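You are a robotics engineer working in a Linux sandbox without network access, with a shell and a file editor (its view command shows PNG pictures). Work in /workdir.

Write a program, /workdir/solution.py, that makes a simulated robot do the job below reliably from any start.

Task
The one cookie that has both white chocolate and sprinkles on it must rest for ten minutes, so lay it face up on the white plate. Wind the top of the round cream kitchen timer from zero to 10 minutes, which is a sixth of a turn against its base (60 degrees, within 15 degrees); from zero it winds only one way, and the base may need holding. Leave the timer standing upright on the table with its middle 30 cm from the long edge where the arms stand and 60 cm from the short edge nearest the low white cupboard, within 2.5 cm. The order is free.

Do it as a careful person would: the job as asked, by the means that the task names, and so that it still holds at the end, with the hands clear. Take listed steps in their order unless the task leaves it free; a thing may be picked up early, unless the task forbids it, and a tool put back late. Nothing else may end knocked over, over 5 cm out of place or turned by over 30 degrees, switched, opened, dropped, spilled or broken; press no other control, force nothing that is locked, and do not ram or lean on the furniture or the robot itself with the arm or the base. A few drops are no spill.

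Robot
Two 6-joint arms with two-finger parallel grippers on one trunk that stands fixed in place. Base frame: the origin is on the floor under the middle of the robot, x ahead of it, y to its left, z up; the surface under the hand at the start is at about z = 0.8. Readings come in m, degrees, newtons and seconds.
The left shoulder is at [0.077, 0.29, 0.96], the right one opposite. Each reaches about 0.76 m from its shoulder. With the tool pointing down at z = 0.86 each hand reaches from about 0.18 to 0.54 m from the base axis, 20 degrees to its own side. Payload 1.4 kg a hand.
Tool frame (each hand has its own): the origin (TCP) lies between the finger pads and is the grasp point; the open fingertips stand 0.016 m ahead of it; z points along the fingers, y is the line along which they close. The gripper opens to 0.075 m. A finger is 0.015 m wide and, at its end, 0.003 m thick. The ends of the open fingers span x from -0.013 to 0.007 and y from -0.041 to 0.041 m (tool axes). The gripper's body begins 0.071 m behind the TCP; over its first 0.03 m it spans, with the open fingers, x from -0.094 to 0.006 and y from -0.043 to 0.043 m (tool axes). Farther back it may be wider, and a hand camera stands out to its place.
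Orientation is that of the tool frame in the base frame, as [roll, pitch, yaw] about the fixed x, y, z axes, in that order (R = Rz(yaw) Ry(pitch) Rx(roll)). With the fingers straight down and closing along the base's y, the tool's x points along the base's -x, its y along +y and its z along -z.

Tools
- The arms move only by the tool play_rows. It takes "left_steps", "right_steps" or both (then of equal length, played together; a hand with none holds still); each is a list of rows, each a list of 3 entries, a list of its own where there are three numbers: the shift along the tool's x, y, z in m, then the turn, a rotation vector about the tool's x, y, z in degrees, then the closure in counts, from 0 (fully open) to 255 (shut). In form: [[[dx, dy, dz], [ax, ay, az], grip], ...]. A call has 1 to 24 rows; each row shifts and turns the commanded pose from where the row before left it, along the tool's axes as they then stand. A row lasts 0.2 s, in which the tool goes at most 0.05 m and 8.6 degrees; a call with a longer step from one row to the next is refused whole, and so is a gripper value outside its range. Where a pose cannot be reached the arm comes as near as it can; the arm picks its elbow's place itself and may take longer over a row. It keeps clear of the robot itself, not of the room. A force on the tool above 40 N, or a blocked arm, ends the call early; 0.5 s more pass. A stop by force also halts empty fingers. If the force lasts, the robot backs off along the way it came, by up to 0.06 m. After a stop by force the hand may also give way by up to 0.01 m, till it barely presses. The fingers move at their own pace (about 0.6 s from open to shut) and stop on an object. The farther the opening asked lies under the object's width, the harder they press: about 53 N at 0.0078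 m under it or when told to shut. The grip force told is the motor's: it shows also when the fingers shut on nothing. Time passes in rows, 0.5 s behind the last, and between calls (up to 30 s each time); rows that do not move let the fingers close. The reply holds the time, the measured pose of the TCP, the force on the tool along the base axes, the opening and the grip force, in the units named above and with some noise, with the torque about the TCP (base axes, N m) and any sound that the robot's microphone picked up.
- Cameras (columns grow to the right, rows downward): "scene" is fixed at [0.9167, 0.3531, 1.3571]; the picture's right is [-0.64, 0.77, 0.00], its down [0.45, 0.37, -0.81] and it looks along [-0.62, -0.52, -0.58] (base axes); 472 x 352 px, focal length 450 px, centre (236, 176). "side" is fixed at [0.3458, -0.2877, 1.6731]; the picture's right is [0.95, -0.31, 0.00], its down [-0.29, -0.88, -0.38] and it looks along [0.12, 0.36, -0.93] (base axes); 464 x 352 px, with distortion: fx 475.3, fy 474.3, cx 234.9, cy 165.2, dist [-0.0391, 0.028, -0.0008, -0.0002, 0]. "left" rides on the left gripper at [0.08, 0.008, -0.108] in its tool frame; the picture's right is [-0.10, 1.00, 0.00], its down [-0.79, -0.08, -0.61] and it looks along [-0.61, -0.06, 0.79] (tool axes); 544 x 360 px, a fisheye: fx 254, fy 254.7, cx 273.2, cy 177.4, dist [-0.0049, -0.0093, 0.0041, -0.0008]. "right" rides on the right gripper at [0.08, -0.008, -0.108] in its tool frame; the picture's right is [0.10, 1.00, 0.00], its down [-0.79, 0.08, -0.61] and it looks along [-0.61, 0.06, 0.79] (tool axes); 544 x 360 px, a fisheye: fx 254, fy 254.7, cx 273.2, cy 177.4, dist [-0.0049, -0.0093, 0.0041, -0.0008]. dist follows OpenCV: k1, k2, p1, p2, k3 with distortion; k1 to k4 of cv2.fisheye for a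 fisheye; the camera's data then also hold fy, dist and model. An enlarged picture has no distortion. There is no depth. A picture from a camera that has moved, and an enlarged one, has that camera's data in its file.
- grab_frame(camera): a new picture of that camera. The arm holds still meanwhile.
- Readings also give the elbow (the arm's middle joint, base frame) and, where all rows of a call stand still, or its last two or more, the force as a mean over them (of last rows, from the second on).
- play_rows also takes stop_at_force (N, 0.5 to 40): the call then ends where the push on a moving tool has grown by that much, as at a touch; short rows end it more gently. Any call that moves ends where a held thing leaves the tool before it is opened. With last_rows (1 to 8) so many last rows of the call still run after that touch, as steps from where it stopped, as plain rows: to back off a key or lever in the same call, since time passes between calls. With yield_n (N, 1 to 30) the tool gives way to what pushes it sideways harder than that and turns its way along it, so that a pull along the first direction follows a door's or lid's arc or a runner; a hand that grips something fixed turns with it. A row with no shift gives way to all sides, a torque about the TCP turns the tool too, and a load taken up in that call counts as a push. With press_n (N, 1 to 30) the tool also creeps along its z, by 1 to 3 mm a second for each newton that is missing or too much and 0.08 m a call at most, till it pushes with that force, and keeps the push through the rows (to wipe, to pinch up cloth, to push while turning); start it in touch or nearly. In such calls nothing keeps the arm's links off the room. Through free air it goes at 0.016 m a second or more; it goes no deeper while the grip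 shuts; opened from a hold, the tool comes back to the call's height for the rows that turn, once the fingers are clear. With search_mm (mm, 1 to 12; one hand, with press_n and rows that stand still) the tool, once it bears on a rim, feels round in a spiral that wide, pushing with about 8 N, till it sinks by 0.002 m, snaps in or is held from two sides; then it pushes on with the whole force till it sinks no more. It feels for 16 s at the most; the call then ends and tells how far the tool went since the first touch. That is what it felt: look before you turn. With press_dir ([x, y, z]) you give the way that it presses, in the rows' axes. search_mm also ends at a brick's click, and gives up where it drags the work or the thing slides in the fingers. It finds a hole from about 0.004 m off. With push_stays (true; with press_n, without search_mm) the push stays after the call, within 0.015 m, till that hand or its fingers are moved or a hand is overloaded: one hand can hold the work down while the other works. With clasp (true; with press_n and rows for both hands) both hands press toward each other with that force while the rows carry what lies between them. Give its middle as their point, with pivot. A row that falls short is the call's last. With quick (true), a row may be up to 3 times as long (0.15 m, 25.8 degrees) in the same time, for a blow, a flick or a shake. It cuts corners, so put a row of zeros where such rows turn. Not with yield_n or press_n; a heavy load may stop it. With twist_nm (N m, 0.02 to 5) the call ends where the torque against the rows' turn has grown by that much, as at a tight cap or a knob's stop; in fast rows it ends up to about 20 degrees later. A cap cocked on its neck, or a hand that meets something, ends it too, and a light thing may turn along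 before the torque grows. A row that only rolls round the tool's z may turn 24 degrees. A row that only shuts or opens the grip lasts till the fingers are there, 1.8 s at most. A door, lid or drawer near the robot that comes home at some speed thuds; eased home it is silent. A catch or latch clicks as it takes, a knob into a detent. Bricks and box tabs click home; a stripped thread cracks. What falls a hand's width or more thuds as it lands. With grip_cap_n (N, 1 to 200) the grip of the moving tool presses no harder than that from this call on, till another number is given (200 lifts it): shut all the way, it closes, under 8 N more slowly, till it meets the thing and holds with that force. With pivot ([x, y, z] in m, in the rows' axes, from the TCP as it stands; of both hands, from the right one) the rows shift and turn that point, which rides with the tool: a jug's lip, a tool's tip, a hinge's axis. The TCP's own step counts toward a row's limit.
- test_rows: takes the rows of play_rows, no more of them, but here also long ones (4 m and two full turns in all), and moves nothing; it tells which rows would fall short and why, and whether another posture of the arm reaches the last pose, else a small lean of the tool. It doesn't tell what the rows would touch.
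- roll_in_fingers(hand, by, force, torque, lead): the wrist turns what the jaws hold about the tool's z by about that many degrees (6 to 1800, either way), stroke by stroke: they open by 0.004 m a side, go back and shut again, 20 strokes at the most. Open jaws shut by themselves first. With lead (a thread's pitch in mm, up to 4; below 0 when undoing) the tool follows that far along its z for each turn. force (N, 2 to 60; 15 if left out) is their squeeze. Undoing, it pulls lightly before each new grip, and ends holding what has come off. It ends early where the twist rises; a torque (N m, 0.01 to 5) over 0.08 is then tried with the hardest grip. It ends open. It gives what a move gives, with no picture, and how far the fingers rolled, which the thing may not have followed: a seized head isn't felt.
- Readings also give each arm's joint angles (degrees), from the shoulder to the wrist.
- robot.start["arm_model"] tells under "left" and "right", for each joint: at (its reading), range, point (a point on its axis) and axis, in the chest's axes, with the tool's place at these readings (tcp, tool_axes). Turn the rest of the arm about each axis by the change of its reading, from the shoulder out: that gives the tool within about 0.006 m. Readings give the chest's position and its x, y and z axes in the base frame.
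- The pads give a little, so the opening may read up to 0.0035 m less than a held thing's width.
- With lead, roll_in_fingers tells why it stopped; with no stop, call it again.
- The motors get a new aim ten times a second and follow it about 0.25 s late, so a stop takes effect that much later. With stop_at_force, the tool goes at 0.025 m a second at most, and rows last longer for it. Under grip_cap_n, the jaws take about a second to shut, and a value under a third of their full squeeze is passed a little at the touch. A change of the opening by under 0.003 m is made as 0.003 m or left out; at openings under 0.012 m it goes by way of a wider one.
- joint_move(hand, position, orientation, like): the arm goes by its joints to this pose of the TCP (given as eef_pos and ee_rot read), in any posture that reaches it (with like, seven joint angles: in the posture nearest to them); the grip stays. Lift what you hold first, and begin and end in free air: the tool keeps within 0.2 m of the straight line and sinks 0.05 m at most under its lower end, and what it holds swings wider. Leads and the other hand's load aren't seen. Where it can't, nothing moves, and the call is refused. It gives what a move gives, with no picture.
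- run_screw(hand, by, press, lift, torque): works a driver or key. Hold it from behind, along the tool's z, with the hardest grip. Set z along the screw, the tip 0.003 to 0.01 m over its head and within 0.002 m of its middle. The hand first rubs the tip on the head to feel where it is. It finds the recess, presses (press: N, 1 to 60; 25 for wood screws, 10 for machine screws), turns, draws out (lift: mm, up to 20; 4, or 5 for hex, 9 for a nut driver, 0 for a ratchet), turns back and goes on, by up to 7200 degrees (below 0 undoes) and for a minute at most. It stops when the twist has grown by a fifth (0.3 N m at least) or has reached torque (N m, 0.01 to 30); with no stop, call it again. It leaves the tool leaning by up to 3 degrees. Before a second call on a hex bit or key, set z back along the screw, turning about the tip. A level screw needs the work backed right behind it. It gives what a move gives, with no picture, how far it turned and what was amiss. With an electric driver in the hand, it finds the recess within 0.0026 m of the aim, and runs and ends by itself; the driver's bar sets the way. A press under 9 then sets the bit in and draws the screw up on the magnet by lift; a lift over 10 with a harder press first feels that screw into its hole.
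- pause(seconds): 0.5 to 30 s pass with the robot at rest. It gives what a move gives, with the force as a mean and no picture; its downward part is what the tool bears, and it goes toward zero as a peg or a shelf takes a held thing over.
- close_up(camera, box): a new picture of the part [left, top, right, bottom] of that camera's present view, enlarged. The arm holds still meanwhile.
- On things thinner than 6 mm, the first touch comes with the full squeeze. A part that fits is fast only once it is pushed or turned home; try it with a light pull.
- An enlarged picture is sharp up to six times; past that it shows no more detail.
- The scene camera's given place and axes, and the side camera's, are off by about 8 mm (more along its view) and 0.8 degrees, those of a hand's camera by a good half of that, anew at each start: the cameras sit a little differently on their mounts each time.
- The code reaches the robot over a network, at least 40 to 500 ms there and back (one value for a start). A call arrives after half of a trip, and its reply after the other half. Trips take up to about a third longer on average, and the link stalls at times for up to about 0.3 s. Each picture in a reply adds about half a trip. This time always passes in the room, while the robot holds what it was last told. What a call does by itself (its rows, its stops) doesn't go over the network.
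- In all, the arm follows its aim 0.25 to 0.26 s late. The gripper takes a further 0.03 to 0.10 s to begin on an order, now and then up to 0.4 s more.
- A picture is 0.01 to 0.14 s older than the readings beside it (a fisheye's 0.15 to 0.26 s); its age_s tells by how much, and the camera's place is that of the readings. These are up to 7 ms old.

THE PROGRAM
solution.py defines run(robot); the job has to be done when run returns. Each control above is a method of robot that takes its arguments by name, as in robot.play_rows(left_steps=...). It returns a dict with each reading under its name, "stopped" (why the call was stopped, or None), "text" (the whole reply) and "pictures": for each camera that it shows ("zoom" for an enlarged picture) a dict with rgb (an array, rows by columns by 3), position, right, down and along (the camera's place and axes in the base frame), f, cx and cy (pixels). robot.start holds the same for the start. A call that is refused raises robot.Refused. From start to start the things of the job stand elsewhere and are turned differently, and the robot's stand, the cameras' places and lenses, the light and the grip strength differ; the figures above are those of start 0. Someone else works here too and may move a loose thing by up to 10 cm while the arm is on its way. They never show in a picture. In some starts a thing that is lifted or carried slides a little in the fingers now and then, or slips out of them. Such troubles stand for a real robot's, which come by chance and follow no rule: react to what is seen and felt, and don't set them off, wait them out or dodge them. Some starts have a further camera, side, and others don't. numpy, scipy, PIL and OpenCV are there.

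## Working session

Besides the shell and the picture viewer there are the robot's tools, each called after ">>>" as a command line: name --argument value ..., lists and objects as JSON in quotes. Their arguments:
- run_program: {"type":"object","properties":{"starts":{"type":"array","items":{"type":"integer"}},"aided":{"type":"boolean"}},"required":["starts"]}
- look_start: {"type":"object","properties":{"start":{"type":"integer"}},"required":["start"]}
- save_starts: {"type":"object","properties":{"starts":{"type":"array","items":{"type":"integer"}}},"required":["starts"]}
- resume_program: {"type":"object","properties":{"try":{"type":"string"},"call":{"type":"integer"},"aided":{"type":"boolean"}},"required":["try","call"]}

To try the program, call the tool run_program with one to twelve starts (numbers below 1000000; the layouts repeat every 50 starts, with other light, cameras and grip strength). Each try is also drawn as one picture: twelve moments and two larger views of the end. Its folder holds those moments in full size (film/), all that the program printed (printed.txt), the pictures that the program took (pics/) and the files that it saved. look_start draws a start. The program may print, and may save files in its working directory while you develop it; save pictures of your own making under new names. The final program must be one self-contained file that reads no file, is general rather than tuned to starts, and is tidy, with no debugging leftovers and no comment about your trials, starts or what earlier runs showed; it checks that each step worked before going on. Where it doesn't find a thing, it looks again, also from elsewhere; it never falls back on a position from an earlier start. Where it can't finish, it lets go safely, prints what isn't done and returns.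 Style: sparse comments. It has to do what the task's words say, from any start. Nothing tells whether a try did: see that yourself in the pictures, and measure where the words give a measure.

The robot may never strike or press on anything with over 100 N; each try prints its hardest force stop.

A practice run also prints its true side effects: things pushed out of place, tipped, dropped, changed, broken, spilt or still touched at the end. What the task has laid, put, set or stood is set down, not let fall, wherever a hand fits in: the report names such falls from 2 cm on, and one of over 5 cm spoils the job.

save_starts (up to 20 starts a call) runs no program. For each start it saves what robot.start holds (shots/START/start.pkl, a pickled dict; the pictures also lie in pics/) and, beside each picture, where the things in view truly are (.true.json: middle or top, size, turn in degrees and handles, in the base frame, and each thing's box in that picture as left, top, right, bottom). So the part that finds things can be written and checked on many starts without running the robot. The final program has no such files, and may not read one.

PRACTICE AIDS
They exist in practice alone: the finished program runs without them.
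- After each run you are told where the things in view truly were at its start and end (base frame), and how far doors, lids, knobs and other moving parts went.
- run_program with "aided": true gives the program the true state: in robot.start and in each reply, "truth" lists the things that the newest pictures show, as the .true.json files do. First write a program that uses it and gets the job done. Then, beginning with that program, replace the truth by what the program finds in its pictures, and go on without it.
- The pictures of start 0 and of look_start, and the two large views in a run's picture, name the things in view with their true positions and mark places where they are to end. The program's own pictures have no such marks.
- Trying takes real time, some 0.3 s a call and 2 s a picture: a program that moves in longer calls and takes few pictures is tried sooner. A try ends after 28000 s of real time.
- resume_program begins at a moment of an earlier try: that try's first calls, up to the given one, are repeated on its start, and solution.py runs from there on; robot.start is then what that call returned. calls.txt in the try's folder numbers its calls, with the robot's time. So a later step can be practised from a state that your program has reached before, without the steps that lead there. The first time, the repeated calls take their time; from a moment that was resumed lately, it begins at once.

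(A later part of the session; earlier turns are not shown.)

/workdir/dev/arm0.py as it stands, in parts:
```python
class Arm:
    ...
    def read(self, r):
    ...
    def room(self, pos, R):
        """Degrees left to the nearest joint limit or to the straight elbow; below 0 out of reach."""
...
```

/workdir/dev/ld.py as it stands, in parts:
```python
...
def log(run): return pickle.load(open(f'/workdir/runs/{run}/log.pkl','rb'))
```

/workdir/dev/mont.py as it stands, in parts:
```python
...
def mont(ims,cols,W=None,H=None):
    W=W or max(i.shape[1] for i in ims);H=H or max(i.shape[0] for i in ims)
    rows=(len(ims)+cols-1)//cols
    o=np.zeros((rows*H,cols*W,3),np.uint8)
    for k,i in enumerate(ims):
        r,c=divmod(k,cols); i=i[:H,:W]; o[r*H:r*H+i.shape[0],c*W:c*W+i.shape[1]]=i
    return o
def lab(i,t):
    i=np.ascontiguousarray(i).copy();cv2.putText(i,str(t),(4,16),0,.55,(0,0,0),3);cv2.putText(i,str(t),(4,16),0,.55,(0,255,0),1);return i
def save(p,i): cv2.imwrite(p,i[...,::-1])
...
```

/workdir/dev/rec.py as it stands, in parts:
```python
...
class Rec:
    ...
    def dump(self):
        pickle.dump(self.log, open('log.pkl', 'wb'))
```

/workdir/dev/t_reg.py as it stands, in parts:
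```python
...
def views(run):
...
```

```bash
cd /workdir; cat dev/rec.py dev/e5.py dev/ld.py dev/mont.py dev/truth.py dev/reg.py dev/t_reg.py
```

```text
import pickle
class Rec:
    def __init__(self, robot):
        self._r = robot; self.start = robot.start; self.Refused = robot.Refused; self.log = [('start', {}, robot.start)]; self.tag = ''
    def __getattr__(self, name):
        f = getattr(self._r, name)
        def g(**kw):
            r = f(**kw)
            self.log.append((name, dict(kw, tag=self.tag), r))
            return r
        return g
    def dump(self):
        pickle.dump(self.log, open('log.pkl', 'wb'))


def run(robot):
    robot = Rec(robot)
    try:
        A = {s: Arm(robot, s) for s in ('left', 'right')}
        T = {t['name']: np.array(t['centre']) for t in robot.start['truth'] if 'centre' in t}
        def fresh(r):
            T.update({t['name']: np.array(t['centre']) for t in r['truth'] if 'centre' in t})
        park = lambda a, sg: a.go([0.21, sg * 0.38, 0.97], tool_axes(0, 0), step=.045)
        park(A['left'], 1)
        for s, sg in (('right', -1), ('left', 1)):
            a = A[s]; robot.tag = 'survey'
            for k, (p, hd, tl) in enumerate([((.36, .10, .98), 40, 3), ((.48, .16, .99), 10, 15), ((.37, .31, .98), -35, 3)]):
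                a.go(np.array(p) * [1, sg, 1], tool_axes(-sg * hd, tl), step=.045)
                robot.grab_frame(camera=s)
                if k == 0:
                    robot.tag = 'fingers'; robot.close_up(camera=s, box=[173, 90, 373, 210]); robot.tag = 'survey'
            park(a, sg)
        robot.tag = 'fixed'
        for cam in ('scene', 'side'):
            if cam not in robot.start['pictures']: continue
            robot.tag = 'fixed'
            r = robot.grab_frame(camera=cam); fresh(r); v = View(r['pictures'][cam])
            for n, c in (('timer', T['kitchen timer'] + UP * .015), ('cookie', T['sprinkled dipped cookie'])):
                px = v.project(c); h = .06 * v.f[0] / np.linalg.norm(c - v.pos); H, W = v.rgb.shape[:2]
                robot.tag = n
                robot.close_up(camera=cam, box=[int(max(0, px[0] - h * 1.33)), int(max(0, px[1] - h)), int(min(W, px[0] + h * 1.33)), int(min(H, px[1] + h))])
        a = A['left']; robot.tag = 'timer'
        for back, up, dh in ((.09, .09, 0), (.07, .043, 0), (.07, .043, 40)):
            c = T['kitchen timer'] * [1, 1, 0] + UP * .8
            h = math.degrees(math.atan2(c[1] - .3, c[0] - .06)) + dh; d = np.array([math.cos(math.radians(h)), math.sin(math.radians(h)), 0])
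            tl = next((t for t in range(25, 56, 5) if a.room(c + UP * .055, tool_axes(h, t)) > 12), 55)
            R = tool_axes(h, tl)
            fresh(a.go(c - d * back + UP * (up + .016), R)); r = robot.grab_frame(camera='left')
            v = View(r['pictures']['left']); px = v.project(c + UP * .03)
            if dh == 0 and up < .05: robot.close_up(camera='left', box=[int(px[0] - 90), int(max(0, px[1] - 90)), int(px[0] + 90), int(px[1] + 90)])
        a.go(a.aim + UP * .08, a.aim_R); park(a, 1)
        a = A['right']; robot.tag = 'cookie'
        for up, tl in ((.09, 25), (.045, 40)):
            c = T['sprinkled dipped cookie'] * [1, 1, 0] + UP * .8
            h = math.degrees(math.atan2(c[1] + .3, c[0] - .06)); R = tool_axes(h, tl)
            fresh(a.go(c + UP * (up + .016) - R[:, 2] * [1, 1, 0] * .03, R)); robot.grab_frame(camera='right')
        a.go(a.aim + UP * .08, a.aim_R)
    finally:
        robot.dump()
import sys,pickle,json,glob,os
sys.path.insert(0,'/workdir/dev')
from mont import *
from truth import truth
import numpy as np
np.set_printoptions(suppress=True,linewidth=200,precision=4)
def log(run): return pickle.load(open(f'/workdir/runs/{run}/log.pkl','rb'))
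import pickle,sys,cv2,numpy as np
def load(s): return pickle.load(open(f'/workdir/shots/{s}/start.pkl','rb'))
def mont(ims,cols,W=None,H=None):
    W=W or max(i.shape[1] for i in ims);H=H or max(i.shape[0] for i in ims)
    rows=(len(ims)+cols-1)//cols
    o=np.zeros((rows*H,cols*W,3),np.uint8)
    for k,i in enumerate(ims):
        r,c=divmod(k,cols); i=i[:H,:W]; o[r*H:r*H+i.shape[0],c*W:c*W+i.shape[1]]=i
    return o
def lab(i,t):
    i=np.ascontiguousarray(i).copy();cv2.putText(i,str(t),(4,16),0,.55,(0,0,0),3);cv2.putText(i,str(t),(4,16),0,.55,(0,255,0),1);return i
def save(p,i): cv2.imwrite(p,i[...,::-1])
if __name__=='__main__':
    cam=sys.argv[1];a,b=int(sys.argv[2]),int(sys.argv[3])
    ims=[lab(load(s)['pictures'][cam]['rgb'],s) for s in range(a,b) if cam in load(s)['pictures']]
    save(f'/workdir/view/m_{cam}_{a}.png',mont(ims,4))
import json,glob,os,sys
def truth(s):
    T={}
    for f in glob.glob(f'/workdir/shots/{s}/pics/*.true.json'):
        cam=f.split('_')[-1].split('.')[0]
        for t in json.load(open(f))['things']:
            e=T.setdefault(t['name'],dict(t,boxes={}))
            if 'box' in t: e['boxes'][cam]=t['box']
    return T
if __name__=='__main__':
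  import collections,pickle
  C=collections.Counter()
  for s in range(50):
    if not os.path.exists(f'shots/{s}'): continue
    T=truth(s); C.update(T.keys())
    d=pickle.load(open(f'shots/{s}/start.pkl','rb'))
    g=lambda n:T[n].get('centre',T[n].get('top')) if n in T else None
    tb=[(k,v['top'],v['size'],v['yaw']) for k,v in T.items() if 'top' in v]
    print(s,'S' if 'side' in d['pictures'] else '-','ck',g('sprinkled dipped cookie')[:2],'pl',g('side plate')[:2],'tm',g('kitchen timer')[:2],'card',g('cream gift card'),tb, d['chest position'])
  print(C)


TABLE_Z = 0.8
CELL = 0.0015
SHEET = grid(0.12, 0.90, -0.56, 0.56, CELL, TABLE_Z)


def blur(a, s):
    return cv2.GaussianBlur(a, (0, 0), s)


def clear_of_robot(view):
    """False where the picture shows the dark hands or the lens's black border."""
    red = blur(view.rgb[..., 0].astype(np.float32), 1.0)
    dark = red < 0.5 * np.percentile(red, 75)
    return cv2.dilate(dark.astype(np.uint8), np.ones((7, 7), np.uint8)) == 0


def grain(view):
    """The table top's fine pattern as seen from straight above, and where it is seen well."""
    shade = np.log(view.rgb[..., 1:].astype(np.float32).mean(-1) + 8)
    both = np.dstack([shade, clear_of_robot(view).astype(np.float32)])
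    top, ok = view.sample(SHEET, both)
    ray = SHEET - view.pos
    coarse = (ray ** 2).sum(-1) / (abs(ray[..., 2]) * view.f[0])
    m = (ok & (top[..., 1] > 0.99) & (coarse < 0.006)).astype(np.float32)
    g = top[..., 0] * m
    fine = blur(g, 0.9) / (blur(m, 0.9) + 1e-4) - blur(g, 4) / (blur(m, 4) + 1e-4)
    fine /= np.sqrt(blur(fine * fine * m, 5) / (blur(m, 5) + 1e-4)) + 0.003
    return fine * m, m


def match_patches(a, b, reach, stride=20):
    """Places on the table that look alike in two grain pictures: (point in a, point in b, weights)."""
    (ga, ma), (gb, mb) = a, b
    hx, hy = 14, 24
    both = cv2.blur(ma, (2 * hy + 1, 2 * hx + 1)) > 0.85
    both &= cv2.blur(mb, (2 * hy + 1, 2 * hx + 1)) > 0.7
    out = []
    for i in range(hx + reach, ga.shape[0] - hx - reach, stride):
        for j in range(hy + reach, ga.shape[1] - hy - reach, stride):
            if not both[i, j]:
                continue
            s = cv2.matchTemplate(gb[i - hx - reach:i + hx + reach + 1, j - hy - reach:j + hy + reach + 1],
                                  ga[i - hx:i + hx + 1, j - hy:j + hy + 1], cv2.TM_CCOEFF_NORMED)
            u, v = np.unravel_index(s.argmax(), s.shape)
            if s[u, v] < 0.45 or min(u, v) == 0 or max(u, v) == 2 * reach:
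                continue
            w = s[u - 1:u + 2, v - 1:v + 2].astype(float)
            cross = (w[2, 2] + w[0, 0] - w[0, 2] - w[2, 0]) / 4
            H = -np.array([[w[0, 1] + w[2, 1] - 2 * w[1, 1], cross], [cross, w[1, 0] + w[1, 2] - 2 * w[1, 1]]])
            if np.linalg.det(H) <= 1e-6:
                continue
            d = np.clip(np.linalg.solve(H, [(w[2, 1] - w[0, 1]) / 2, (w[1, 2] - w[1, 0]) / 2]), -1, 1) + [u - reach, v - reach]
            W = np.linalg.cholesky(H / (1.05 - w[1, 1])).T / CELL * 3
            out.append((SHEET[i, j], SHEET[i, j] + np.r_[d * CELL, 0], W))
    return [np.array(x) for x in zip(*out)] if out else [np.zeros((0, 3)), np.zeros((0, 3)), np.zeros((0, 2, 2))]
import sys; sys.path.insert(0,'/workdir/dev')
from ld import *
exec(open('/workdir/dev/base.py').read()+open('/workdir/dev/reg.py').read())
import copy,time
def moved(v,x):
    w=copy.copy(v); Q=turn(x[:3]); w.R=Q@v.R; w.pos=Q@(v.pos-v.tcp)+v.tcp+x[3:]; return w
def land(v,b):
    d=b@v.R.T; return v.pos+d*((TABLE_Z-v.pos[2])/d[:,2])[:,None]
def fit(v,cur,ref,reach,x0,scales,g=None):
    pa,pb,W=match_patches(grain(cur),ref,reach)
    if len(pa)<6: return x0,0,0
    b=unit((pa-cur.pos)@cur.R)
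    r=lambda x:np.einsum('nij,nj->ni',W,(land(moved(v,x),b)-pb)[:,:2])
    x=x0
    for sc in scales:
        x=least_squares(lambda x:np.r_[r(x).ravel(),x[:3]/.07*1,x[3:]/.006],x,loss='cauchy',f_scale=sc,x_scale=.01).x
    return x,(np.linalg.norm(r(x),axis=1)<2).sum(),len(pa)
def views(run):
    L=log(run); last=L[0][2]; V=[]
    for n,kw,r in L:
        if 'left_eef_pos' in r: last=r
        if n=='grab_frame':
            s=kw['camera']; v=View(r['pictures'][s],s); v.tcp=v.pos.copy()
            if s in('left','right'):
                v.tcp=np.array(last[s+'_eef_pos']); v.Rt=Rot.from_euler('xyz',last[s+'_ee_rot'],degrees=True).as_matrix(); v.q=np.array(last[s+'_joint angles'])
            V.append(v)
    return V
if __name__=='__main__':
  for run in sys.argv[1:]:
    V=views(run); ref=grain(V[0]); prev={}
    for v in V[1:]:
        t=time.time()
        if v.name in prev: x=np.r_[v.Rt@prev[v.name],0,0,0]
        else:
            c=[]
            for yaw in np.radians(np.arange(-6,7,3)):
                x0=np.array([0,0,yaw,0,0,0]); c.append(fit(v,moved(v,x0),ref,26,x0,(30,10,3,1)))
            print([k[1:] for k in c]); x=max(c,key=lambda k:k[1])[0]
        for reach in (14,6): x,n,m=fit(v,moved(v,x),ref,reach,x,(10,3,1))
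        if v.name=='scene': print('scene',np.degrees(x[:3]),x[3:],n,m); continue
        prev.setdefault(v.name,x[:3]@v.Rt)
        print(v.name[0],np.round(v.q).astype(int)[[0,1,3,4,5,6]],'base',np.degrees(x[:3]).round(1),'tool',np.degrees(x[:3]@v.Rt).round(1),'tcp',(x[3:]*1000).round(0),(x[3:]@v.Rt*1000).round(0),n,m)
```

View /workdir/start0/pics/000_scene.png

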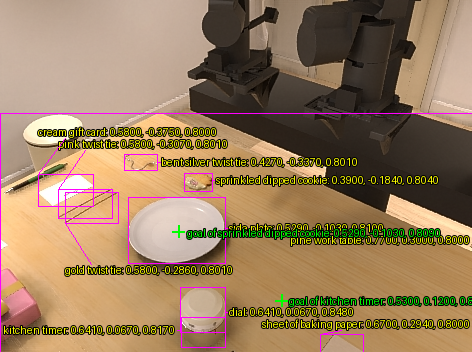

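```bash
cd /workdir; cat > dev/v1.py <<'E'
import sys; sys.path.insert(0,'/workdir/dev')
from ld import *
for s in sys.argv[1:]:
    L=log(f'012_start{s}'); ims=[]
    for n,kw,r in L:
        if n in('grab_frame','close_up'):
            for k,p in r['pictures'].items():
                im=p['rgb']; print(n,kw,k,im.shape,p.get('age_s'))
                sc=min(400/im.shape[1],270/im.shape[0]); ims.append(lab(cv2.resize(im,None,fx=sc,fy=sc,interpolation=cv2.INTER_AREA),kw['tag']+' '+kw['camera']))
    save(f'/workdir/view/d{s}.png',mont(ims,4,400,270))
E
python dev/v1.py 2
```

```text
grab_frame {'camera': 'right', 'tag': 'survey'} right (360, 544, 3) 0.194
close_up {'camera': 'right', 'box': [173, 90, 373, 210], 'tag': 'fingers'} zoom (544, 544, 3) 0.197
grab_frame {'camera': 'right', 'tag': 'survey'} right (360, 544, 3) 0.216
grab_frame {'camera': 'right', 'tag': 'survey'} right (360, 544, 3) 0.22
grab_frame {'camera': 'left', 'tag': 'survey'} left (360, 544, 3) 0.158
close_up {'camera': 'left', 'box': [173, 90, 373, 210], 'tag': 'fingers'} zoom (544, 544, 3) 0.185
grab_frame {'camera': 'left', 'tag': 'survey'} left (360, 544, 3) 0.17
grab_frame {'camera': 'left', 'tag': 'survey'} left (360, 544, 3) 0.181
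grab_frame {'camera': 'scene', 'tag': 'fixed'} scene (352, 472, 3) 0.088
close_up {'camera': 'scene', 'box': [100, 251, 197, 323], 'tag': 'timer'} zoom (352, 472, 3) 0.104
close_up {'camera': 'scene', 'box': [184, 218, 274, 286], 'tag': 'cookie'} zoom (352, 472, 3) 0.064
grab_frame {'camera': 'side', 'tag': 'fixed'} side (352, 464, 3) 0.069
close_up {'camera': 'side', 'box': [205, 96, 263, 140], 'tag': 'timer'} zoom (354, 464, 3) 0.086
close_up {'camera': 'side', 'box': [187, 149, 246, 193], 'tag': 'cookie'} zoom (354, 464, 3) 0.112
grab_frame {'camera': 'left', 'tag': 'timer'} left (360, 544, 3) 0.185
grab_frame {'camera': 'left', 'tag': 'timer'} left (360, 544, 3) 0.182
close_up {'camera': 'left', 'box': [188, 80, 368, 260], 'tag': 'timer'} zoom (544, 544, 3) 0.175
grab_frame {'camera': 'left', 'tag': 'timer'} left (360, 544, 3) 0.183
grab_frame {'camera': 'right', 'tag': 'cookie'} right (360, 544, 3) 0.222
grab_frame {'camera': 'right', 'tag': 'cookie'} right (360, 544, 3) 0.222
```

View /workdir/view/d2.png

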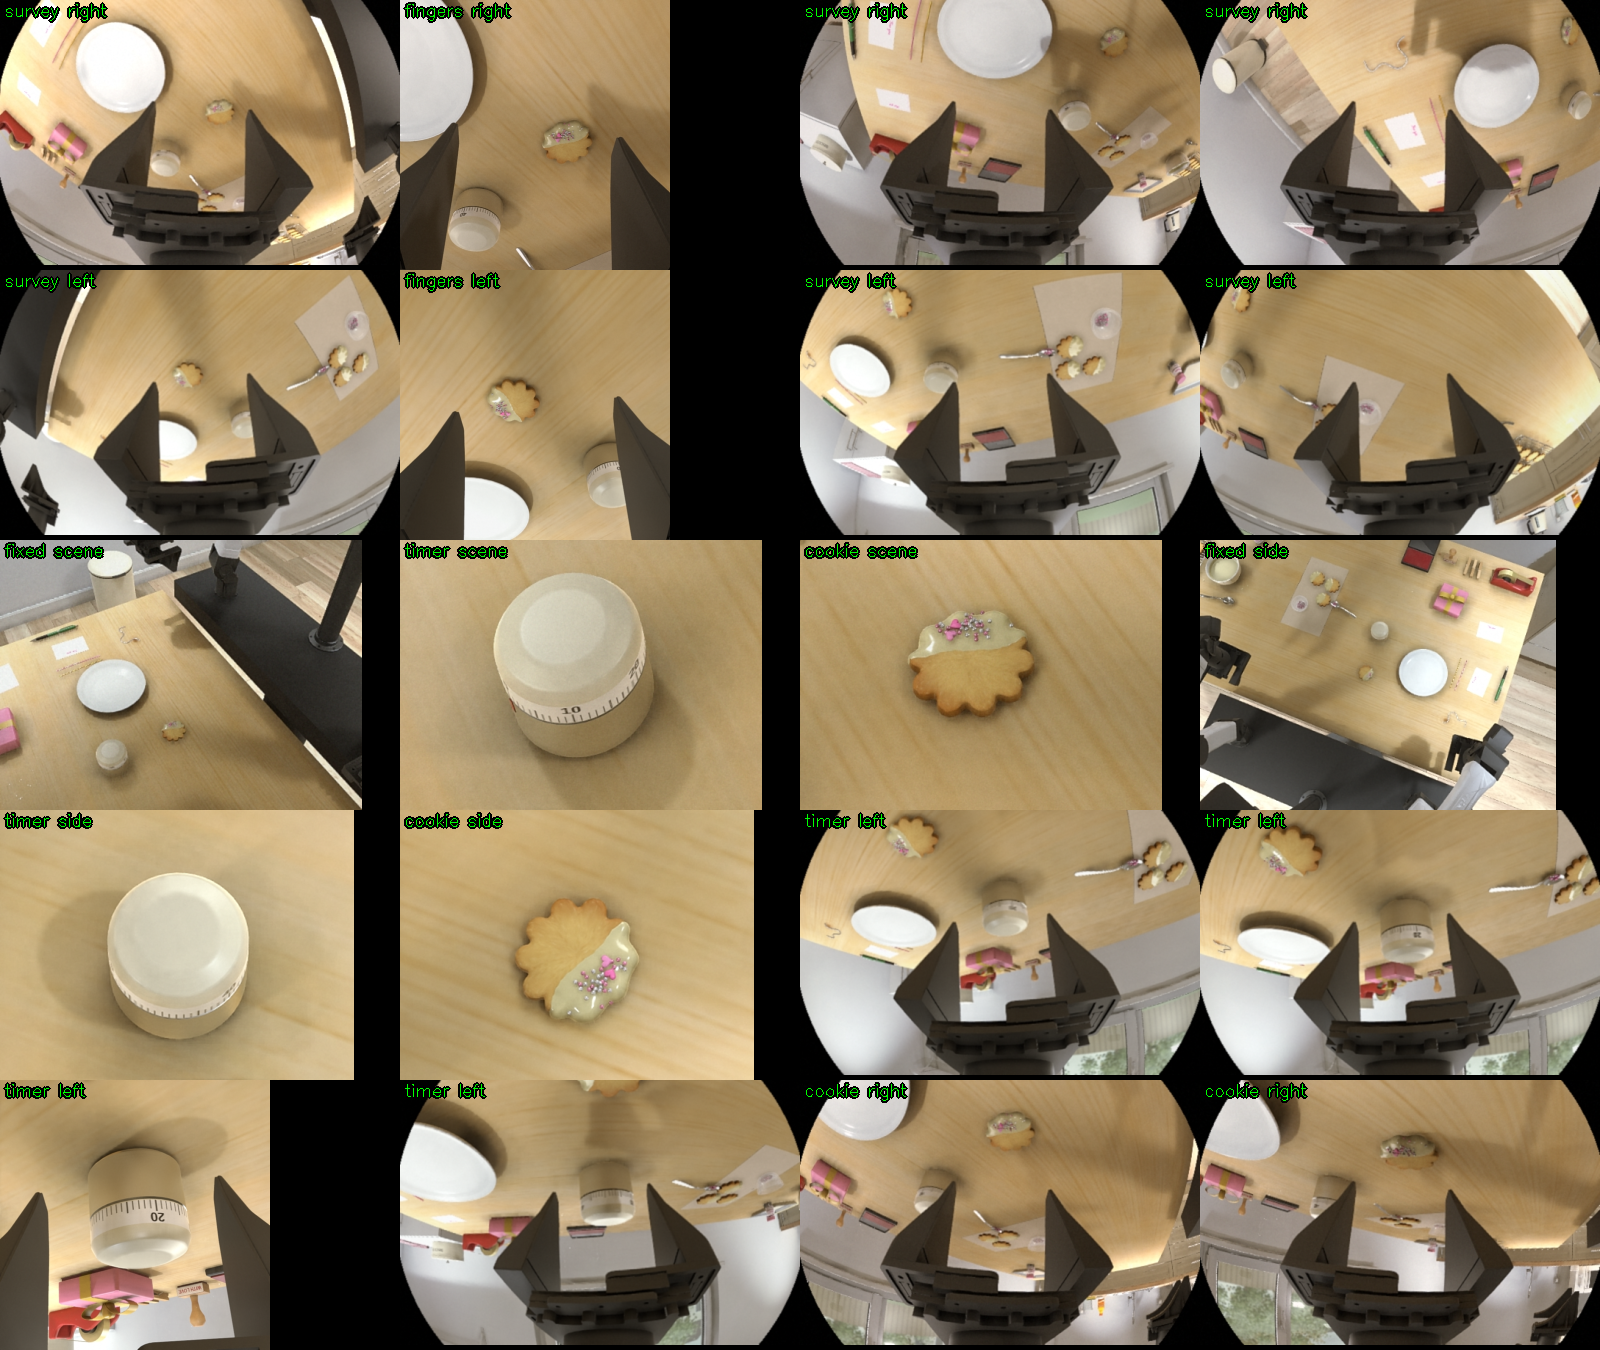

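```bash
cd /workdir; cat > dev/v2.py <<'E'
import sys; sys.path.insert(0,'/workdir/dev')
from ld import *
ims=[]
for s in (2,4,5,6,8,9,10,14,23,27):
    L=log(f'012_start{s}')
    for side in ('left','right'):
        P=[r['pictures'][side]['rgb'] for n,kw,r in L if n=='grab_frame' and kw['tag']=='survey' and kw['camera']==side]
        m=np.max([p[...,0] for p in P],0)
        ims.append(lab(cv2.resize(np.dstack([m]*3)[100:220,173:373],None,fx=2,fy=2),f'{s} {side}'))
save('/workdir/view/tips.png',mont(ims,4))
E
python dev/v2.py
```

```text
(no output)
```

View /workdir/view/tips.png

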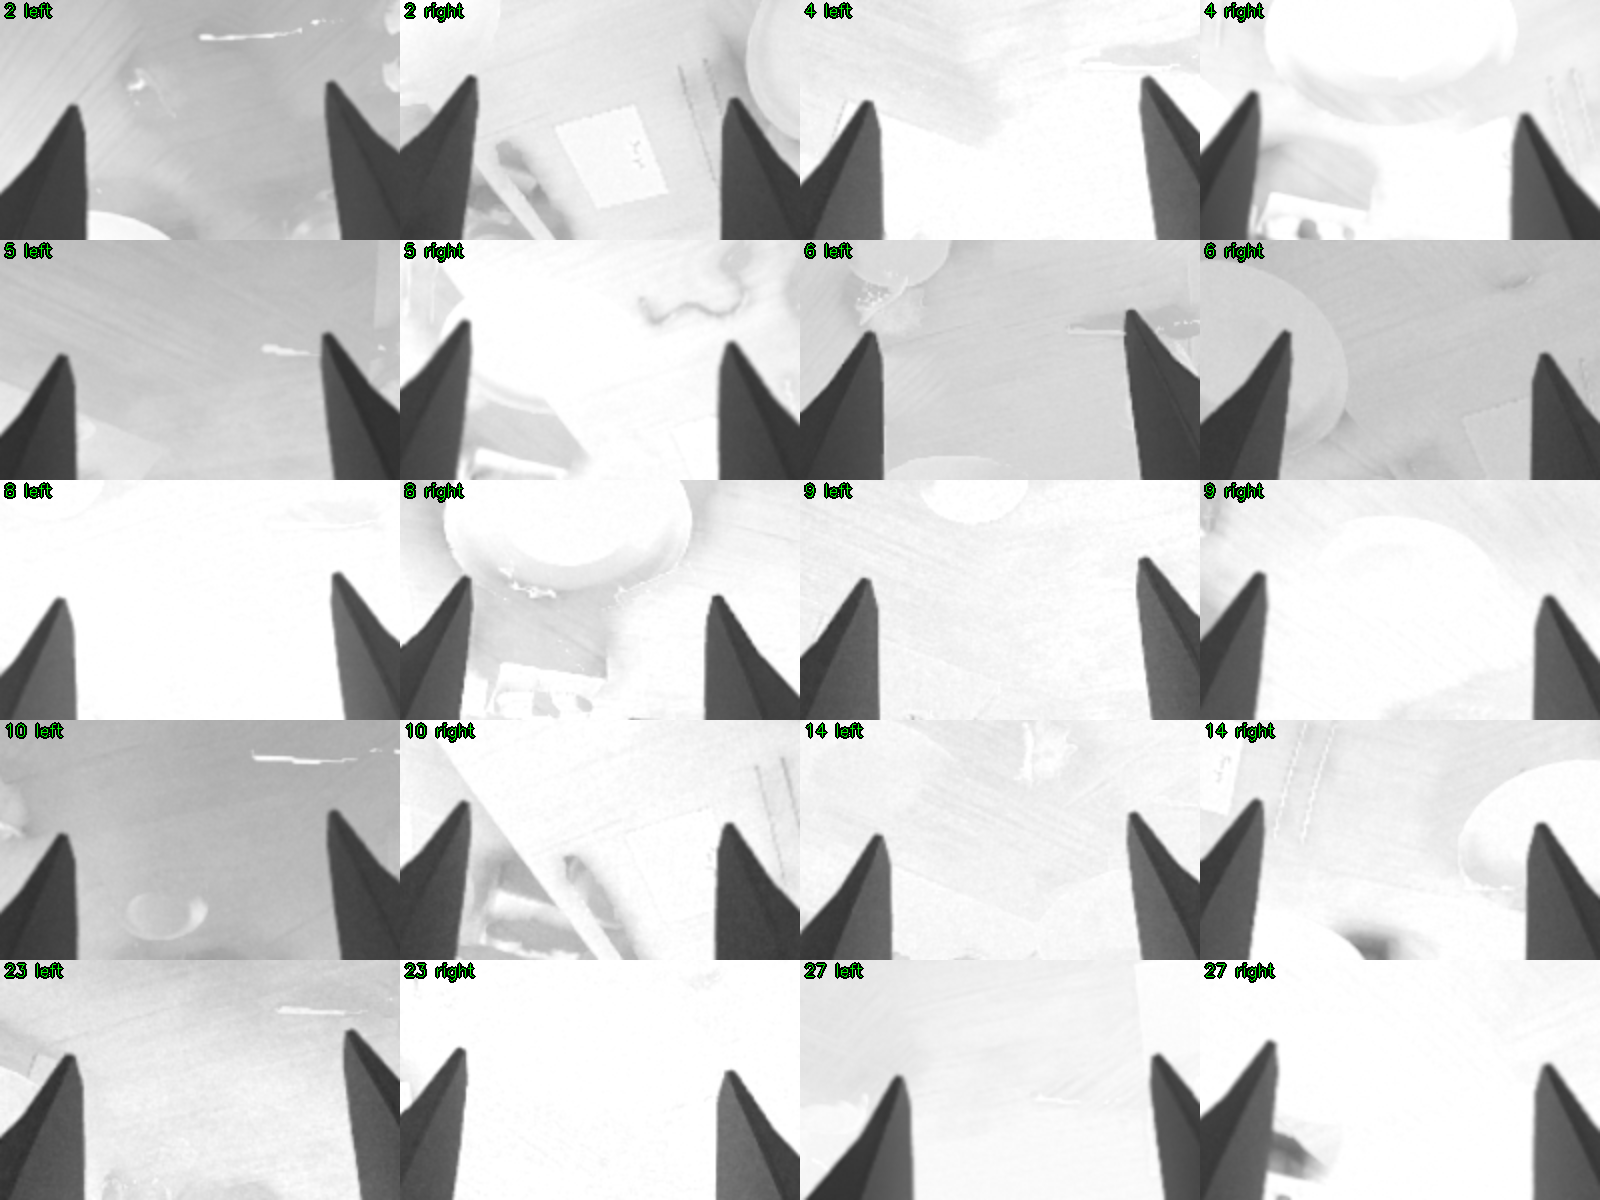

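```bash
cd /workdir; mkdir -p src; cat > src/a_base.py <<'E'
"""Lays the sprinkled cookie on the plate, stands the timer at its place and winds it to ten minutes."""
import copy
import itertools
import math

import cv2
import numpy as np
from scipy.optimize import least_squares
from scipy.spatial.transform import Rotation

UP = np.array([0.0, 0.0, 1.0])
TABLE_Z = 0.8
CELL = 0.0015


def unit(v):
    return v / np.linalg.norm(v, axis=-1, keepdims=True)


def turn(rotvec):
    return Rotation.from_rotvec(rotvec).as_matrix()


def rotvec(R):
    return Rotation.from_matrix(R).as_rotvec()


def wrap(degrees):
    return (degrees + 180) % 360 - 180


def toward(degrees):
    a = np.radians(degrees)
    return np.stack([np.cos(a), np.sin(a), np.zeros_like(a)], -1)


def azimuth(v):
    return np.degrees(np.arctan2(v[..., 1], v[..., 0]))


def apart(a, b):
    return np.linalg.norm((a - b)[..., :2], axis=-1)


def blur(image, sigma):
    return cv2.GaussianBlur(image, (0, 0), sigma)


def grid(x0, x1, y0, y1, step, z):
    x, y = np.meshgrid(np.arange(x0, x1, step), np.arange(y0, y1, step), indexing='ij')
    return np.stack([x, y, np.full_like(x, z)], -1)


def tool_axes(heading, tilt):
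    """Fingers closing level, leaning from straight down toward the heading (degrees)."""
    return Rotation.from_euler('yz', [-tilt, heading], degrees=True).as_matrix() @ np.diag([-1.0, 1.0, -1.0])


class View:
    """A picture with its camera. `clear` is 1 where the robot does not hide the room."""

    def __init__(self, pic):
        self.rgb = pic['rgb']
        self.clear = np.ones(self.rgb.shape[:2], np.float32)
        self.pos = np.array(pic['position'], float)
        self.pivot = self.pos
        u, _, vt = np.linalg.svd(np.array([pic['right'], pic['down'], pic['along']], float).T)
        self.R = u @ vt
        self.f = np.array([pic['f'], pic.get('fy', pic['f'])], float)
        self.centre = np.array([pic['cx'], pic['cy']]) - 0.5
        self.model = pic.get('model')
        self.dist = np.array(pic.get('dist', []), float)

    def moved(self, error):
        """The view turned by error[:3] about its pivot and shifted by error[3:]."""
        view, Q = copy.copy(self), turn(error[:3])
        view.R, view.pivot = Q @ self.R, self.pivot + error[3:]
        view.pos = view.pivot + Q @ (self.pos - self.pivot)
        return view

    def project(self, points):
        q = (points - self.pos) @ self.R
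        r = np.maximum(np.hypot(q[..., 0], q[..., 1]), 1e-9)
        angle = np.arctan2(r, q[..., 2])
        if self.model == 'fisheye':
            ok, out = angle < 1.1, angle * np.polyval(np.r_[self.dist[::-1], 1], angle ** 2)
        else:
            ok, out = angle < 0.9, np.tan(np.minimum(angle, 0.9))
            if self.model:
                out = out * np.polyval(np.r_[self.dist[[4, 1, 0]], 1], out ** 2)
        return np.where(ok[..., None], q[..., :2] * (out / r)[..., None] * self.f + self.centre, -1e4)

    def sample(self, points, image):
        """The image's values at these points of the room, and how far each is in clear view."""
        px = self.project(points).astype(np.float32)
        flat = px.reshape(-1, px.shape[-2], 2)
        values = cv2.remap(image, flat, None, cv2.INTER_LINEAR, borderMode=cv2.BORDER_REPLICATE)
        seen = cv2.remap(self.clear, flat, None, cv2.INTER_LINEAR) > 0.99
        return values.reshape(px.shape[:-1] + image.shape[2:]), seen.reshape(px.shape[:-1])

    def land(self, rays):
        """Where rays, given in the camera's axes, meet the table."""
        d = rays @ self.R.T
        return self.pos + d * ((TABLE_Z - self.pos[2]) / np.minimum(d[:, 2], -1e-3))[:, None]

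    def blurriness(self, points):
        """The length of a pixel on a level surface at these points."""
        ray = points - self.pos
        return (ray ** 2).sum(-1) / (abs(ray[..., 2]) * self.f[0] + 1e-6)
E
cat > src/b_reg.py <<'E'


# The arms and cameras are read some degrees wrong, so pictures are tied together by the table's grain.

SHEET = grid(0.10, 0.92, -0.60, 0.60, CELL, TABLE_Z)


def grain(view):
    """The table top's fine pattern as seen from straight above, and a weight for each cell."""
    shade, seen = view.sample(SHEET, np.log(view.rgb[..., 1:].astype(np.float32).mean(-1) + 8))
    coarse = view.blurriness(SHEET)
    mask = (seen & (coarse < 0.006)).astype(np.float32)

    def smooth(image, sigma):
        return blur(image * mask, sigma) / (blur(mask, sigma) + 1e-4)

    fine = smooth(shade, 0.9) - smooth(shade, 4)
    fine /= np.sqrt(smooth(fine ** 2, 5)) + 0.003
    return fine * mask, mask / (1 + (coarse / CELL) ** 2).astype(np.float32)


def match_patches(a, b, reach, stride=20):
    """Places that look alike in two grains: the points in a, those in b, and how firmly each pair holds."""
    half = np.array([14, 24])
    shared = np.ones(SHEET.shape[:2], bool)
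    for _, weight in (a, b):
        shared &= cv2.blur((weight > 0).astype(np.float32), (49, 29)) > 0.8
    found = []
    for i, j in itertools.product(*(range(h + reach, n - h - reach, stride) for h, n in zip(half, shared.shape))):
        if not shared[i, j]:
            continue
        (i0, j0), (i1, j1) = (i, j) - half, (i, j) + half + 1
        score = cv2.matchTemplate(b[0][i0 - reach:i1 + reach, j0 - reach:j1 + reach], a[0][i0:i1, j0:j1],
                                  cv2.TM_CCOEFF_NORMED)
        u, v = np.unravel_index(score.argmax(), score.shape)
        if score[u, v] < 0.45 or min(u, v) == 0 or max(u, v) == 2 * reach:
            continue
        w = score[u - 1:u + 2, v - 1:v + 2].astype(float)
        cross = (w[0, 2] + w[2, 0] - w[2, 2] - w[0, 0]) / 4
        curve = np.array([[2 * w[1, 1] - w[0, 1] - w[2, 1], cross], [cross, 2 * w[1, 1] - w[1, 0] - w[1, 2]]])
        if np.linalg.det(curve) > 1e-6:
            step = np.clip(np.linalg.solve(curve, [w[2, 1] - w[0, 1], w[1, 2] - w[1, 0]]) / 2, -1, 1)
            shift = np.r_[step + (u - reach, v - reach), 0] * CELL
            firmness = np.linalg.cholesky(curve / (1.05 - w[1, 1])).T * 3 / CELL
            found.append((SHEET[i, j], SHEET[i, j] + shift, firmness))
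    return [np.array(column) for column in zip(*found)]


def rays_to(view, points):
    return (points - view.pos) @ view.R


def misfit(a, b, firmness):
    return np.einsum('nij,nj->ni', firmness, (a - b)[:, :2])


def tolerant(errors, scale):
    """Residuals whose squares sum to a Cauchy loss, so that false matches count for little."""
    size = (errors ** 2).sum(1) / scale ** 2 + 1e-12
    return (errors * np.sqrt(np.log1p(size) / size)[:, None]).ravel()


def register(view, pattern, error, reaches, spread):
    """The error of a view's pose that lays its grain on the pattern, and how many patches then agree."""
    agree = 0
    for reach in reaches:
        now = view.moved(error)
        found = match_patches(grain(now), pattern, reach)
        if not found:
            break
        rays = rays_to(now, found[0])

        def errors(e):
            return misfit(view.moved(e).land(rays), *found[1:])

        for scale in (reach, reach / 3, 1):
            error = least_squares(lambda e: np.r_[tolerant(errors(e), scale), e / spread], error,
                                  x_scale=spread, ftol=1e-4).x
        agree = int((np.linalg.norm(errors(error), axis=1) < 2).sum())
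    return error, agree


def spread_of(degrees, metres):
    return np.repeat([math.radians(degrees), metres], 3)


def adjust(views, errors, prior):
    """Refines the errors of all views at once, by the patches that any two of them share."""
    for reach in (12, 5):
        now = [v.moved(e) for v, e in zip(views, errors)]
        grains = [grain(v) for v in now]
        ties = []
        for i, j in itertools.combinations(range(len(views)), 2):
            found = match_patches(grains[i], grains[j], reach, 26)
            if found:
                ties.append((i, rays_to(now[i], found[0]), j, rays_to(now[j], found[1]), found[2]))
        height = sum(v.pos[2] - TABLE_Z for v in now)

        def residuals(x, scale):
            x = x.reshape(-1, 6)
            posed = [v.moved(e) for v, e in zip(views, x)]
            gaps = np.concatenate([misfit(posed[i].land(a), posed[j].land(b), w) for i, a, j, b, w in ties])
            return np.r_[tolerant(gaps * height / sum(v.pos[2] - TABLE_Z for v in posed), scale), prior(x)]

        for scale in (reach / 3, 1) if ties else ():
            errors = least_squares(residuals, np.ravel(errors), args=(scale,), x_scale=0.01, ftol=1e-4).x.reshape(-1, 6)
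    return errors


def mosaic(views):
    grains = [grain(v) for v in views]
    weight = sum(w for _, w in grains)
    return sum(g * w for g, w in grains) / (weight + 1e-6), weight
E
cat > dev/t_cal.py <<'E'
import sys; sys.path.insert(0,'/workdir/dev')
from ld import *
import time
exec(open('/workdir/src/a_base.py').read()+open('/workdir/src/b_reg.py').read())
TIPS=np.array([[.005,-.039,.016],[.005,.039,.016]])
def hand_view(r,last,s,fix=np.zeros(3),clear=None):
    v=View(r); v.pivot=np.array(last[s+'_eef_pos']); v.Rt=Rotation.from_euler('xyz',last[s+'_ee_rot'],degrees=True).as_matrix()
    roll=last[s+'_joint angles'][6]*(-1 if s=='left' else 1)
    v.wrist=v.Rt@turn(-UP*math.radians(roll)); v.pos=v.pos+v.Rt@fix; v.side=s
    if clear is not None: v.clear=clear
    return v
def fingers(views):
    v=views[0]
    bright=np.max([w.rgb[...,0] for w in views],0).astype(np.float32)
    tips=v.pivot+TIPS@v.Rt.T; px=v.project(tips)
    level=0.6*np.percentile(bright[:180],60)
    n,lab_=cv2.connectedComponents((bright<level).astype(np.uint8))
    seen=[]
    for u,w in px.astype(int):
        out=-1 if u<v.centre[0] else 1
        finger=lab_==lab_[w+50,u+out*20]
        box=finger[w-35:w+35,u-30:u+31]
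        rows,cols=np.nonzero(box); top=rows<=rows.min()+1
        seen.append([u-30+cols[top].mean(),w-35+rows.min()-.5])
    fix=least_squares(lambda f:np.r_[(v.project(tips-v.Rt@f)-seen).ravel(),f/.01*.5],np.zeros(3),x_scale=.001)
    clear=cv2.erode((bright>=level).astype(np.float32),np.ones((7,7)))
    return fix.x,clear,np.abs(fix.fun[:4]).max()
def calib(run,verbose=True):
    L=log(run); last=L[0][2]; P={'left':[],'right':[]}; t0=time.time()
    for n,kw,r in L:
        if 'left_eef_pos' in r: last=r
        if n=='grab_frame' and kw['tag']=='survey': P[kw['camera']].append((r['pictures'][kw['camera']],last))
        if n=='grab_frame' and kw['camera']=='scene': scene=View(r['pictures']['scene'])
    red=blur(scene.rgb[...,0].astype(np.float32),1); scene.clear=cv2.erode((red>.5*np.percentile(red,75)).astype(np.float32),np.ones((7,7)))
    pat=grain(scene); V=[scene]; E=[np.zeros(6)]; H={}
    for s in P:
        fix,clear,res=fingers([hand_view(p,l,s) for p,l in P[s]])
        vs=[hand_view(p,l,s,fix,clear) for p,l in P[s]]
        best=[]
        for k,v in enumerate(vs[:2]):
            c=[register(v,pat,np.r_[UP*math.radians(y),0,0,0],(26,),spread_of(4,.006)) for y in (-6,-3,0,3,6)]
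            if verbose: print(s,[x[1] for x in c],end=' ')
            best+=[(x[1],x[0][:3]@v.wrist) for x in c]
        bend=max(best,key=lambda b:b[0])[1]
        for v in vs:
            e,n=register(v,pat,np.r_[v.wrist@bend,0,0,0],(16,),spread_of(4,.006)); V.append(v); E.append(e)
            if verbose: print(n,end=' ')
        if verbose: print('fix',(fix*1000).round(1),round(res,2))
        H[s]=dict(fix=fix,clear=clear)
    def bends(x,s): return np.array([e[:3]@v.wrist for v,e in zip(V,x) if getattr(v,'side','')==s])
    def prior(x): return np.r_[x[0]/spread_of(.8,.008),x[1:,3:].ravel()/.0025,np.ravel([bends(x,s)-bends(x,s).mean(0) for s in P])/math.radians(.5)]
    t1=time.time()
    E=adjust(V,E,prior)
    for s in P: H[s]['bend']=bends(E,s).mean(0)
    if verbose:
        print('scene',np.degrees(E[0][:3]).round(1),(E[0][3:]*1000).round(0),'t',round(t1-t0,1),round(time.time()-t1,1))
        for s in P: print(s,np.degrees(bends(E,s)).round(1).tolist(),[(e[3:]*1000).round(0).tolist() for v,e in zip(V,E) if getattr(v,'side','')==s])
    return [v.moved(e) for v,e in zip(V,E)],E,H
if __name__=='__main__':
    for s in sys.argv[1:]:
        print('==',s); out=calib(f'012_start{s}'); pickle.dump(([v.__dict__ for v in out[0]],)+out[1:],open(f'/workdir/view/cal{s}.pkl','wb'))
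E
export OMP_NUM_THREADS=1 OPENBLAS_NUM_THREADS=1; (python dev/t_cal.py 2 4 5 6 8 > /tmp/a.txt 2>&1 &  python dev/t_cal.py 9 10 14 23 27 >/tmp/b.txt 2>&1; wait); cat /tmp/a.txt /tmp/b.txt
```

```text
== 2
left [89, 119, 115, 70, 9] left [70, 77, 71, 24, 5] 125 77 15 fix [ 1.9 -0.4 -3.5] 0.43
right [19, 9, 39, 116, 127] right [7, 11, 31, 57, 87] 118 88 98 fix [-2.6 -0.2 -3. ] 0.12
scene [ 0.2 -0.5 -0.7] [0. 9. 4.] t 5.8 4.8
left [[-1.0, -1.0, 2.9], [-0.5, -0.8, 3.4], [-0.1, -1.2, 3.5]] [[2.0, -3.0, 0.0], [-2.0, -1.0, 2.0], [-1.0, -0.0, 2.0]]
right [[1.1, -0.1, -4.6], [0.9, 0.1, -5.0], [1.0, -0.2, -5.0]] [[4.0, -0.0, 1.0], [-2.0, 2.0, -0.0], [-1.0, 3.0, 0.0]]
== 4
left [60, 106, 102, 73, 2] left [85, 103, 100, 50, 5] 113 101 65 fix [-6.8 -1.7  6. ] 0.09
right [37, 100, 126, 127, 73] right [12, 60, 98, 98, 80] 161 133 89 fix [0.3 3.2 3.9] 0.03
scene [ 0.3  0.1 -0. ] [ 2. -5. -5.] t 8.3 6.7
left [[-0.1, -1.4, 1.4], [0.0, -1.1, 1.9], [0.0, -1.4, 2.1]] [[1.0, -1.0, 0.0], [-1.0, -3.0, 2.0], [1.0, -4.0, 4.0]]
right [[-2.2, -2.7, -1.5], [-2.3, -2.9, -2.2], [-2.5, -3.4, -2.0]] [[-0.0, 4.0, 1.0], [-2.0, 3.0, 3.0], [2.0, 1.0, 4.0]]
== 5
left [2, 28, 117, 147, 130] left [9, 43, 148, 166, 156] 165 174 143 fix [1.  2.2 1.1] 0.47
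right [13, 67, 114, 131, 100] right [14, 43, 138, 148, 125] 142 159 102 fix [-1.4  0.5 -0.9] 0.19
scene [-0.3 -0.5 -0.1] [ 1.  3. -2.] t 7.9 6.7
left [[-2.8, -1.7, -3.3], [-2.4, -1.6, -2.9], [-2.4, -1.6, -3.0]] [[-0.0, -2.0, 1.0], [-2.0, -5.0, 2.0], [2.0, -1.0, 2.0]]
right [[0.6, -1.8, -1.8], [0.2, -1.6, -2.0], [-0.2, -1.8, -2.0]] [[1.0, 4.0, 2.0], [-2.0, 4.0, 3.0], [1.0, 0.0, 2.0]]
== 6
left [102, 139, 150, 123, 34] left [95, 117, 122, 82, 23] 154 122 17 fix [-3.5  0.3 -4.8] 0.03
right [10, 54, 97, 97, 81] right [11, 24, 56, 67, 62] 54 51 117 fix [ 1.7 -5.5 -2.5] 0.31
scene [ 0.9 -0.1 -0.3] [ 1. -8. 12.] t 7.5 7.6
left [[-0.4, 3.8, 0.3], [-0.1, 3.8, 1.0], [0.2, 3.3, 0.8]] [[3.0, 9.0, -2.0], [-3.0, 4.0, -4.0], [-1.0, -4.0, -0.0]]
right [[0.1, 2.5, -2.6], [-0.2, 2.6, -3.0], [-0.3, 2.5, -3.0]] [[3.0, -8.0, -1.0], [-2.0, -3.0, -4.0], [-0.0, 3.0, -1.0]]
== 8
left [82, 110, 90, 72, 5] left [94, 96, 47, 31, 2] 71 35 63 fix [-1.4  0.9  7.2] 0.69
right [96, 127, 126, 39, 2] right [48, 70, 66, 47, 5] 72 63 72 fix [ 6.5  1.4 -5.7] 0.12
scene [-0.  -0.7 -0.6] [-13.  -8. -13.] t 8.4 8.1
left [[1.3, 1.9, 1.9], [1.5, 2.5, 3.1], [1.7, 1.9, 2.8]] [[4.0, 7.0, -0.0], [-3.0, 1.0, -2.0], [1.0, -5.0, 2.0]]
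right [[-1.8, 0.5, 3.4], [-2.1, 0.3, 1.9], [-2.3, -0.5, 1.5]] [[-2.0, -4.0, 1.0], [-4.0, -0.0, 2.0], [6.0, 1.0, 3.0]]
== 9
left [25, 108, 116, 90, 17] left [44, 100, 101, 74, 9] 127 113 68 fix [-6.4 -1.6  5.5] 0.92
right [73, 135, 155, 132, 26] right [41, 109, 126, 110, 30] 151 110 69 fix [-4.9 -1.2 12.4] 0.2
scene [-0.3  0.2  0.3] [ 11. -21. -19.] t 7.2 5.6
left [[0.2, -2.5, 0.5], [0.2, -2.5, 0.7], [0.2, -2.7, 0.6]] [[-0.0, -3.0, 1.0], [-2.0, -2.0, 4.0], [0.0, 1.0, 4.0]]
right [[-0.3, -0.7, 0.6], [-0.5, -0.7, 0.3], [-1.0, -0.8, 0.3]] [[-1.0, 3.0, 2.0], [-1.0, 3.0, 3.0], [2.0, 0.0, 4.0]]
== 10
left [28, 85, 138, 139, 77] left [34, 109, 121, 95, 45] 136 75 31 fix [-1.6  0.3  4. ] 0.25
right [4, 48, 82, 103, 54] right [16, 7, 44, 50, 43] 57 55 62 fix [-1.1  1.1 -1.4] 0.47
scene [ 1.   0.6 -0. ] [ 1. -3. -6.] t 7.6 7.3
left [[-0.6, 1.8, -1.8], [-0.3, 1.8, -0.8], [0.0, 1.4, -0.8]] [[1.0, 4.0, 0.0], [-2.0, 1.0, -1.0], [-0.0, -3.0, 1.0]]
right [[0.9, 1.3, -2.3], [0.3, 1.5, -2.6], [0.7, 1.2, -2.6]] [[2.0, -3.0, 1.0], [-1.0, -2.0, -1.0], [-0.0, 2.0, 1.0]]
== 14
left [11, 52, 93, 104, 61] left [14, 80, 98, 99, 30] 143 156 118 fix [ 4.9 -2.  -3.3] 0.27
right [8, 94, 130, 131, 97] right [13, 70, 132, 141, 102] 136 150 68 fix [-7.1  1.3  7.5] 0.04
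scene [-0.   0.4  0. ] [5. 1. 2.] t 7.3 6.8
left [[0.4, -4.9, -0.4], [0.8, -5.0, -0.0], [0.8, -5.4, -0.4]] [[-2.0, -7.0, 0.0], [-4.0, -4.0, 6.0], [2.0, 4.0, 3.0]]
right [[0.2, 2.1, -1.3], [0.1, 2.2, -1.4], [-0.2, 2.2, -1.4]] [[4.0, -1.0, 1.0], [0.0, 1.0, -2.0], [-0.0, 8.0, 1.0]]
== 23
left [32, 78, 62, 14, 1] left [53, 102, 100, 47, 6] 87 51 30 fix [-7.7 -4.6  5.7] 0.29
right [17, 82, 110, 87, 33] right [11, 68, 99, 88, 46] 99 94 89 fix [-1.4  1.4  2.4] 0.29
scene [ 0.2  0.8 -0.2] [  7.   1. -13.] t 8.2 6.4
left [[-1.8, -1.9, 2.3], [-1.4, -1.9, 2.6], [-1.3, -2.1, 2.6]] [[2.0, -3.0, 1.0], [-2.0, -3.0, 4.0], [-1.0, 1.0, 3.0]]
right [[0.6, 0.1, -0.5], [0.2, 0.1, -0.9], [0.1, -0.4, -0.8]] [[2.0, 0.0, 1.0], [-2.0, 2.0, 0.0], [0.0, 3.0, 1.0]]
== 27
left [29, 114, 133, 122, 90] left [53, 143, 139, 76, 46] 95 42 98 fix [-10.8  -4.4   1.9] 20.95
right [102, 143, 154, 142, 57] right [74, 147, 154, 158, 67] 170 170 111 fix [-4.8 -2.4  5.1] 0.51
scene [-0.6 -0.6 -1.3] [ -3. -10. -18.] t 8.8 8.5
left [[0.2, 0.9, 0.1], [0.6, 1.0, 0.4], [0.5, 0.9, 0.3]] [[-4.0, 12.0, 4.0], [-7.0, -1.0, -0.0], [4.0, -13.0, 5.0]]
right [[0.0, -1.7, 1.9], [-0.0, -1.6, 1.5], [-0.5, -1.8, 1.5]] [[4.0, 2.0, 1.0], [2.0, 0.0, 3.0], [2.0, 1.0, 3.0]]
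```

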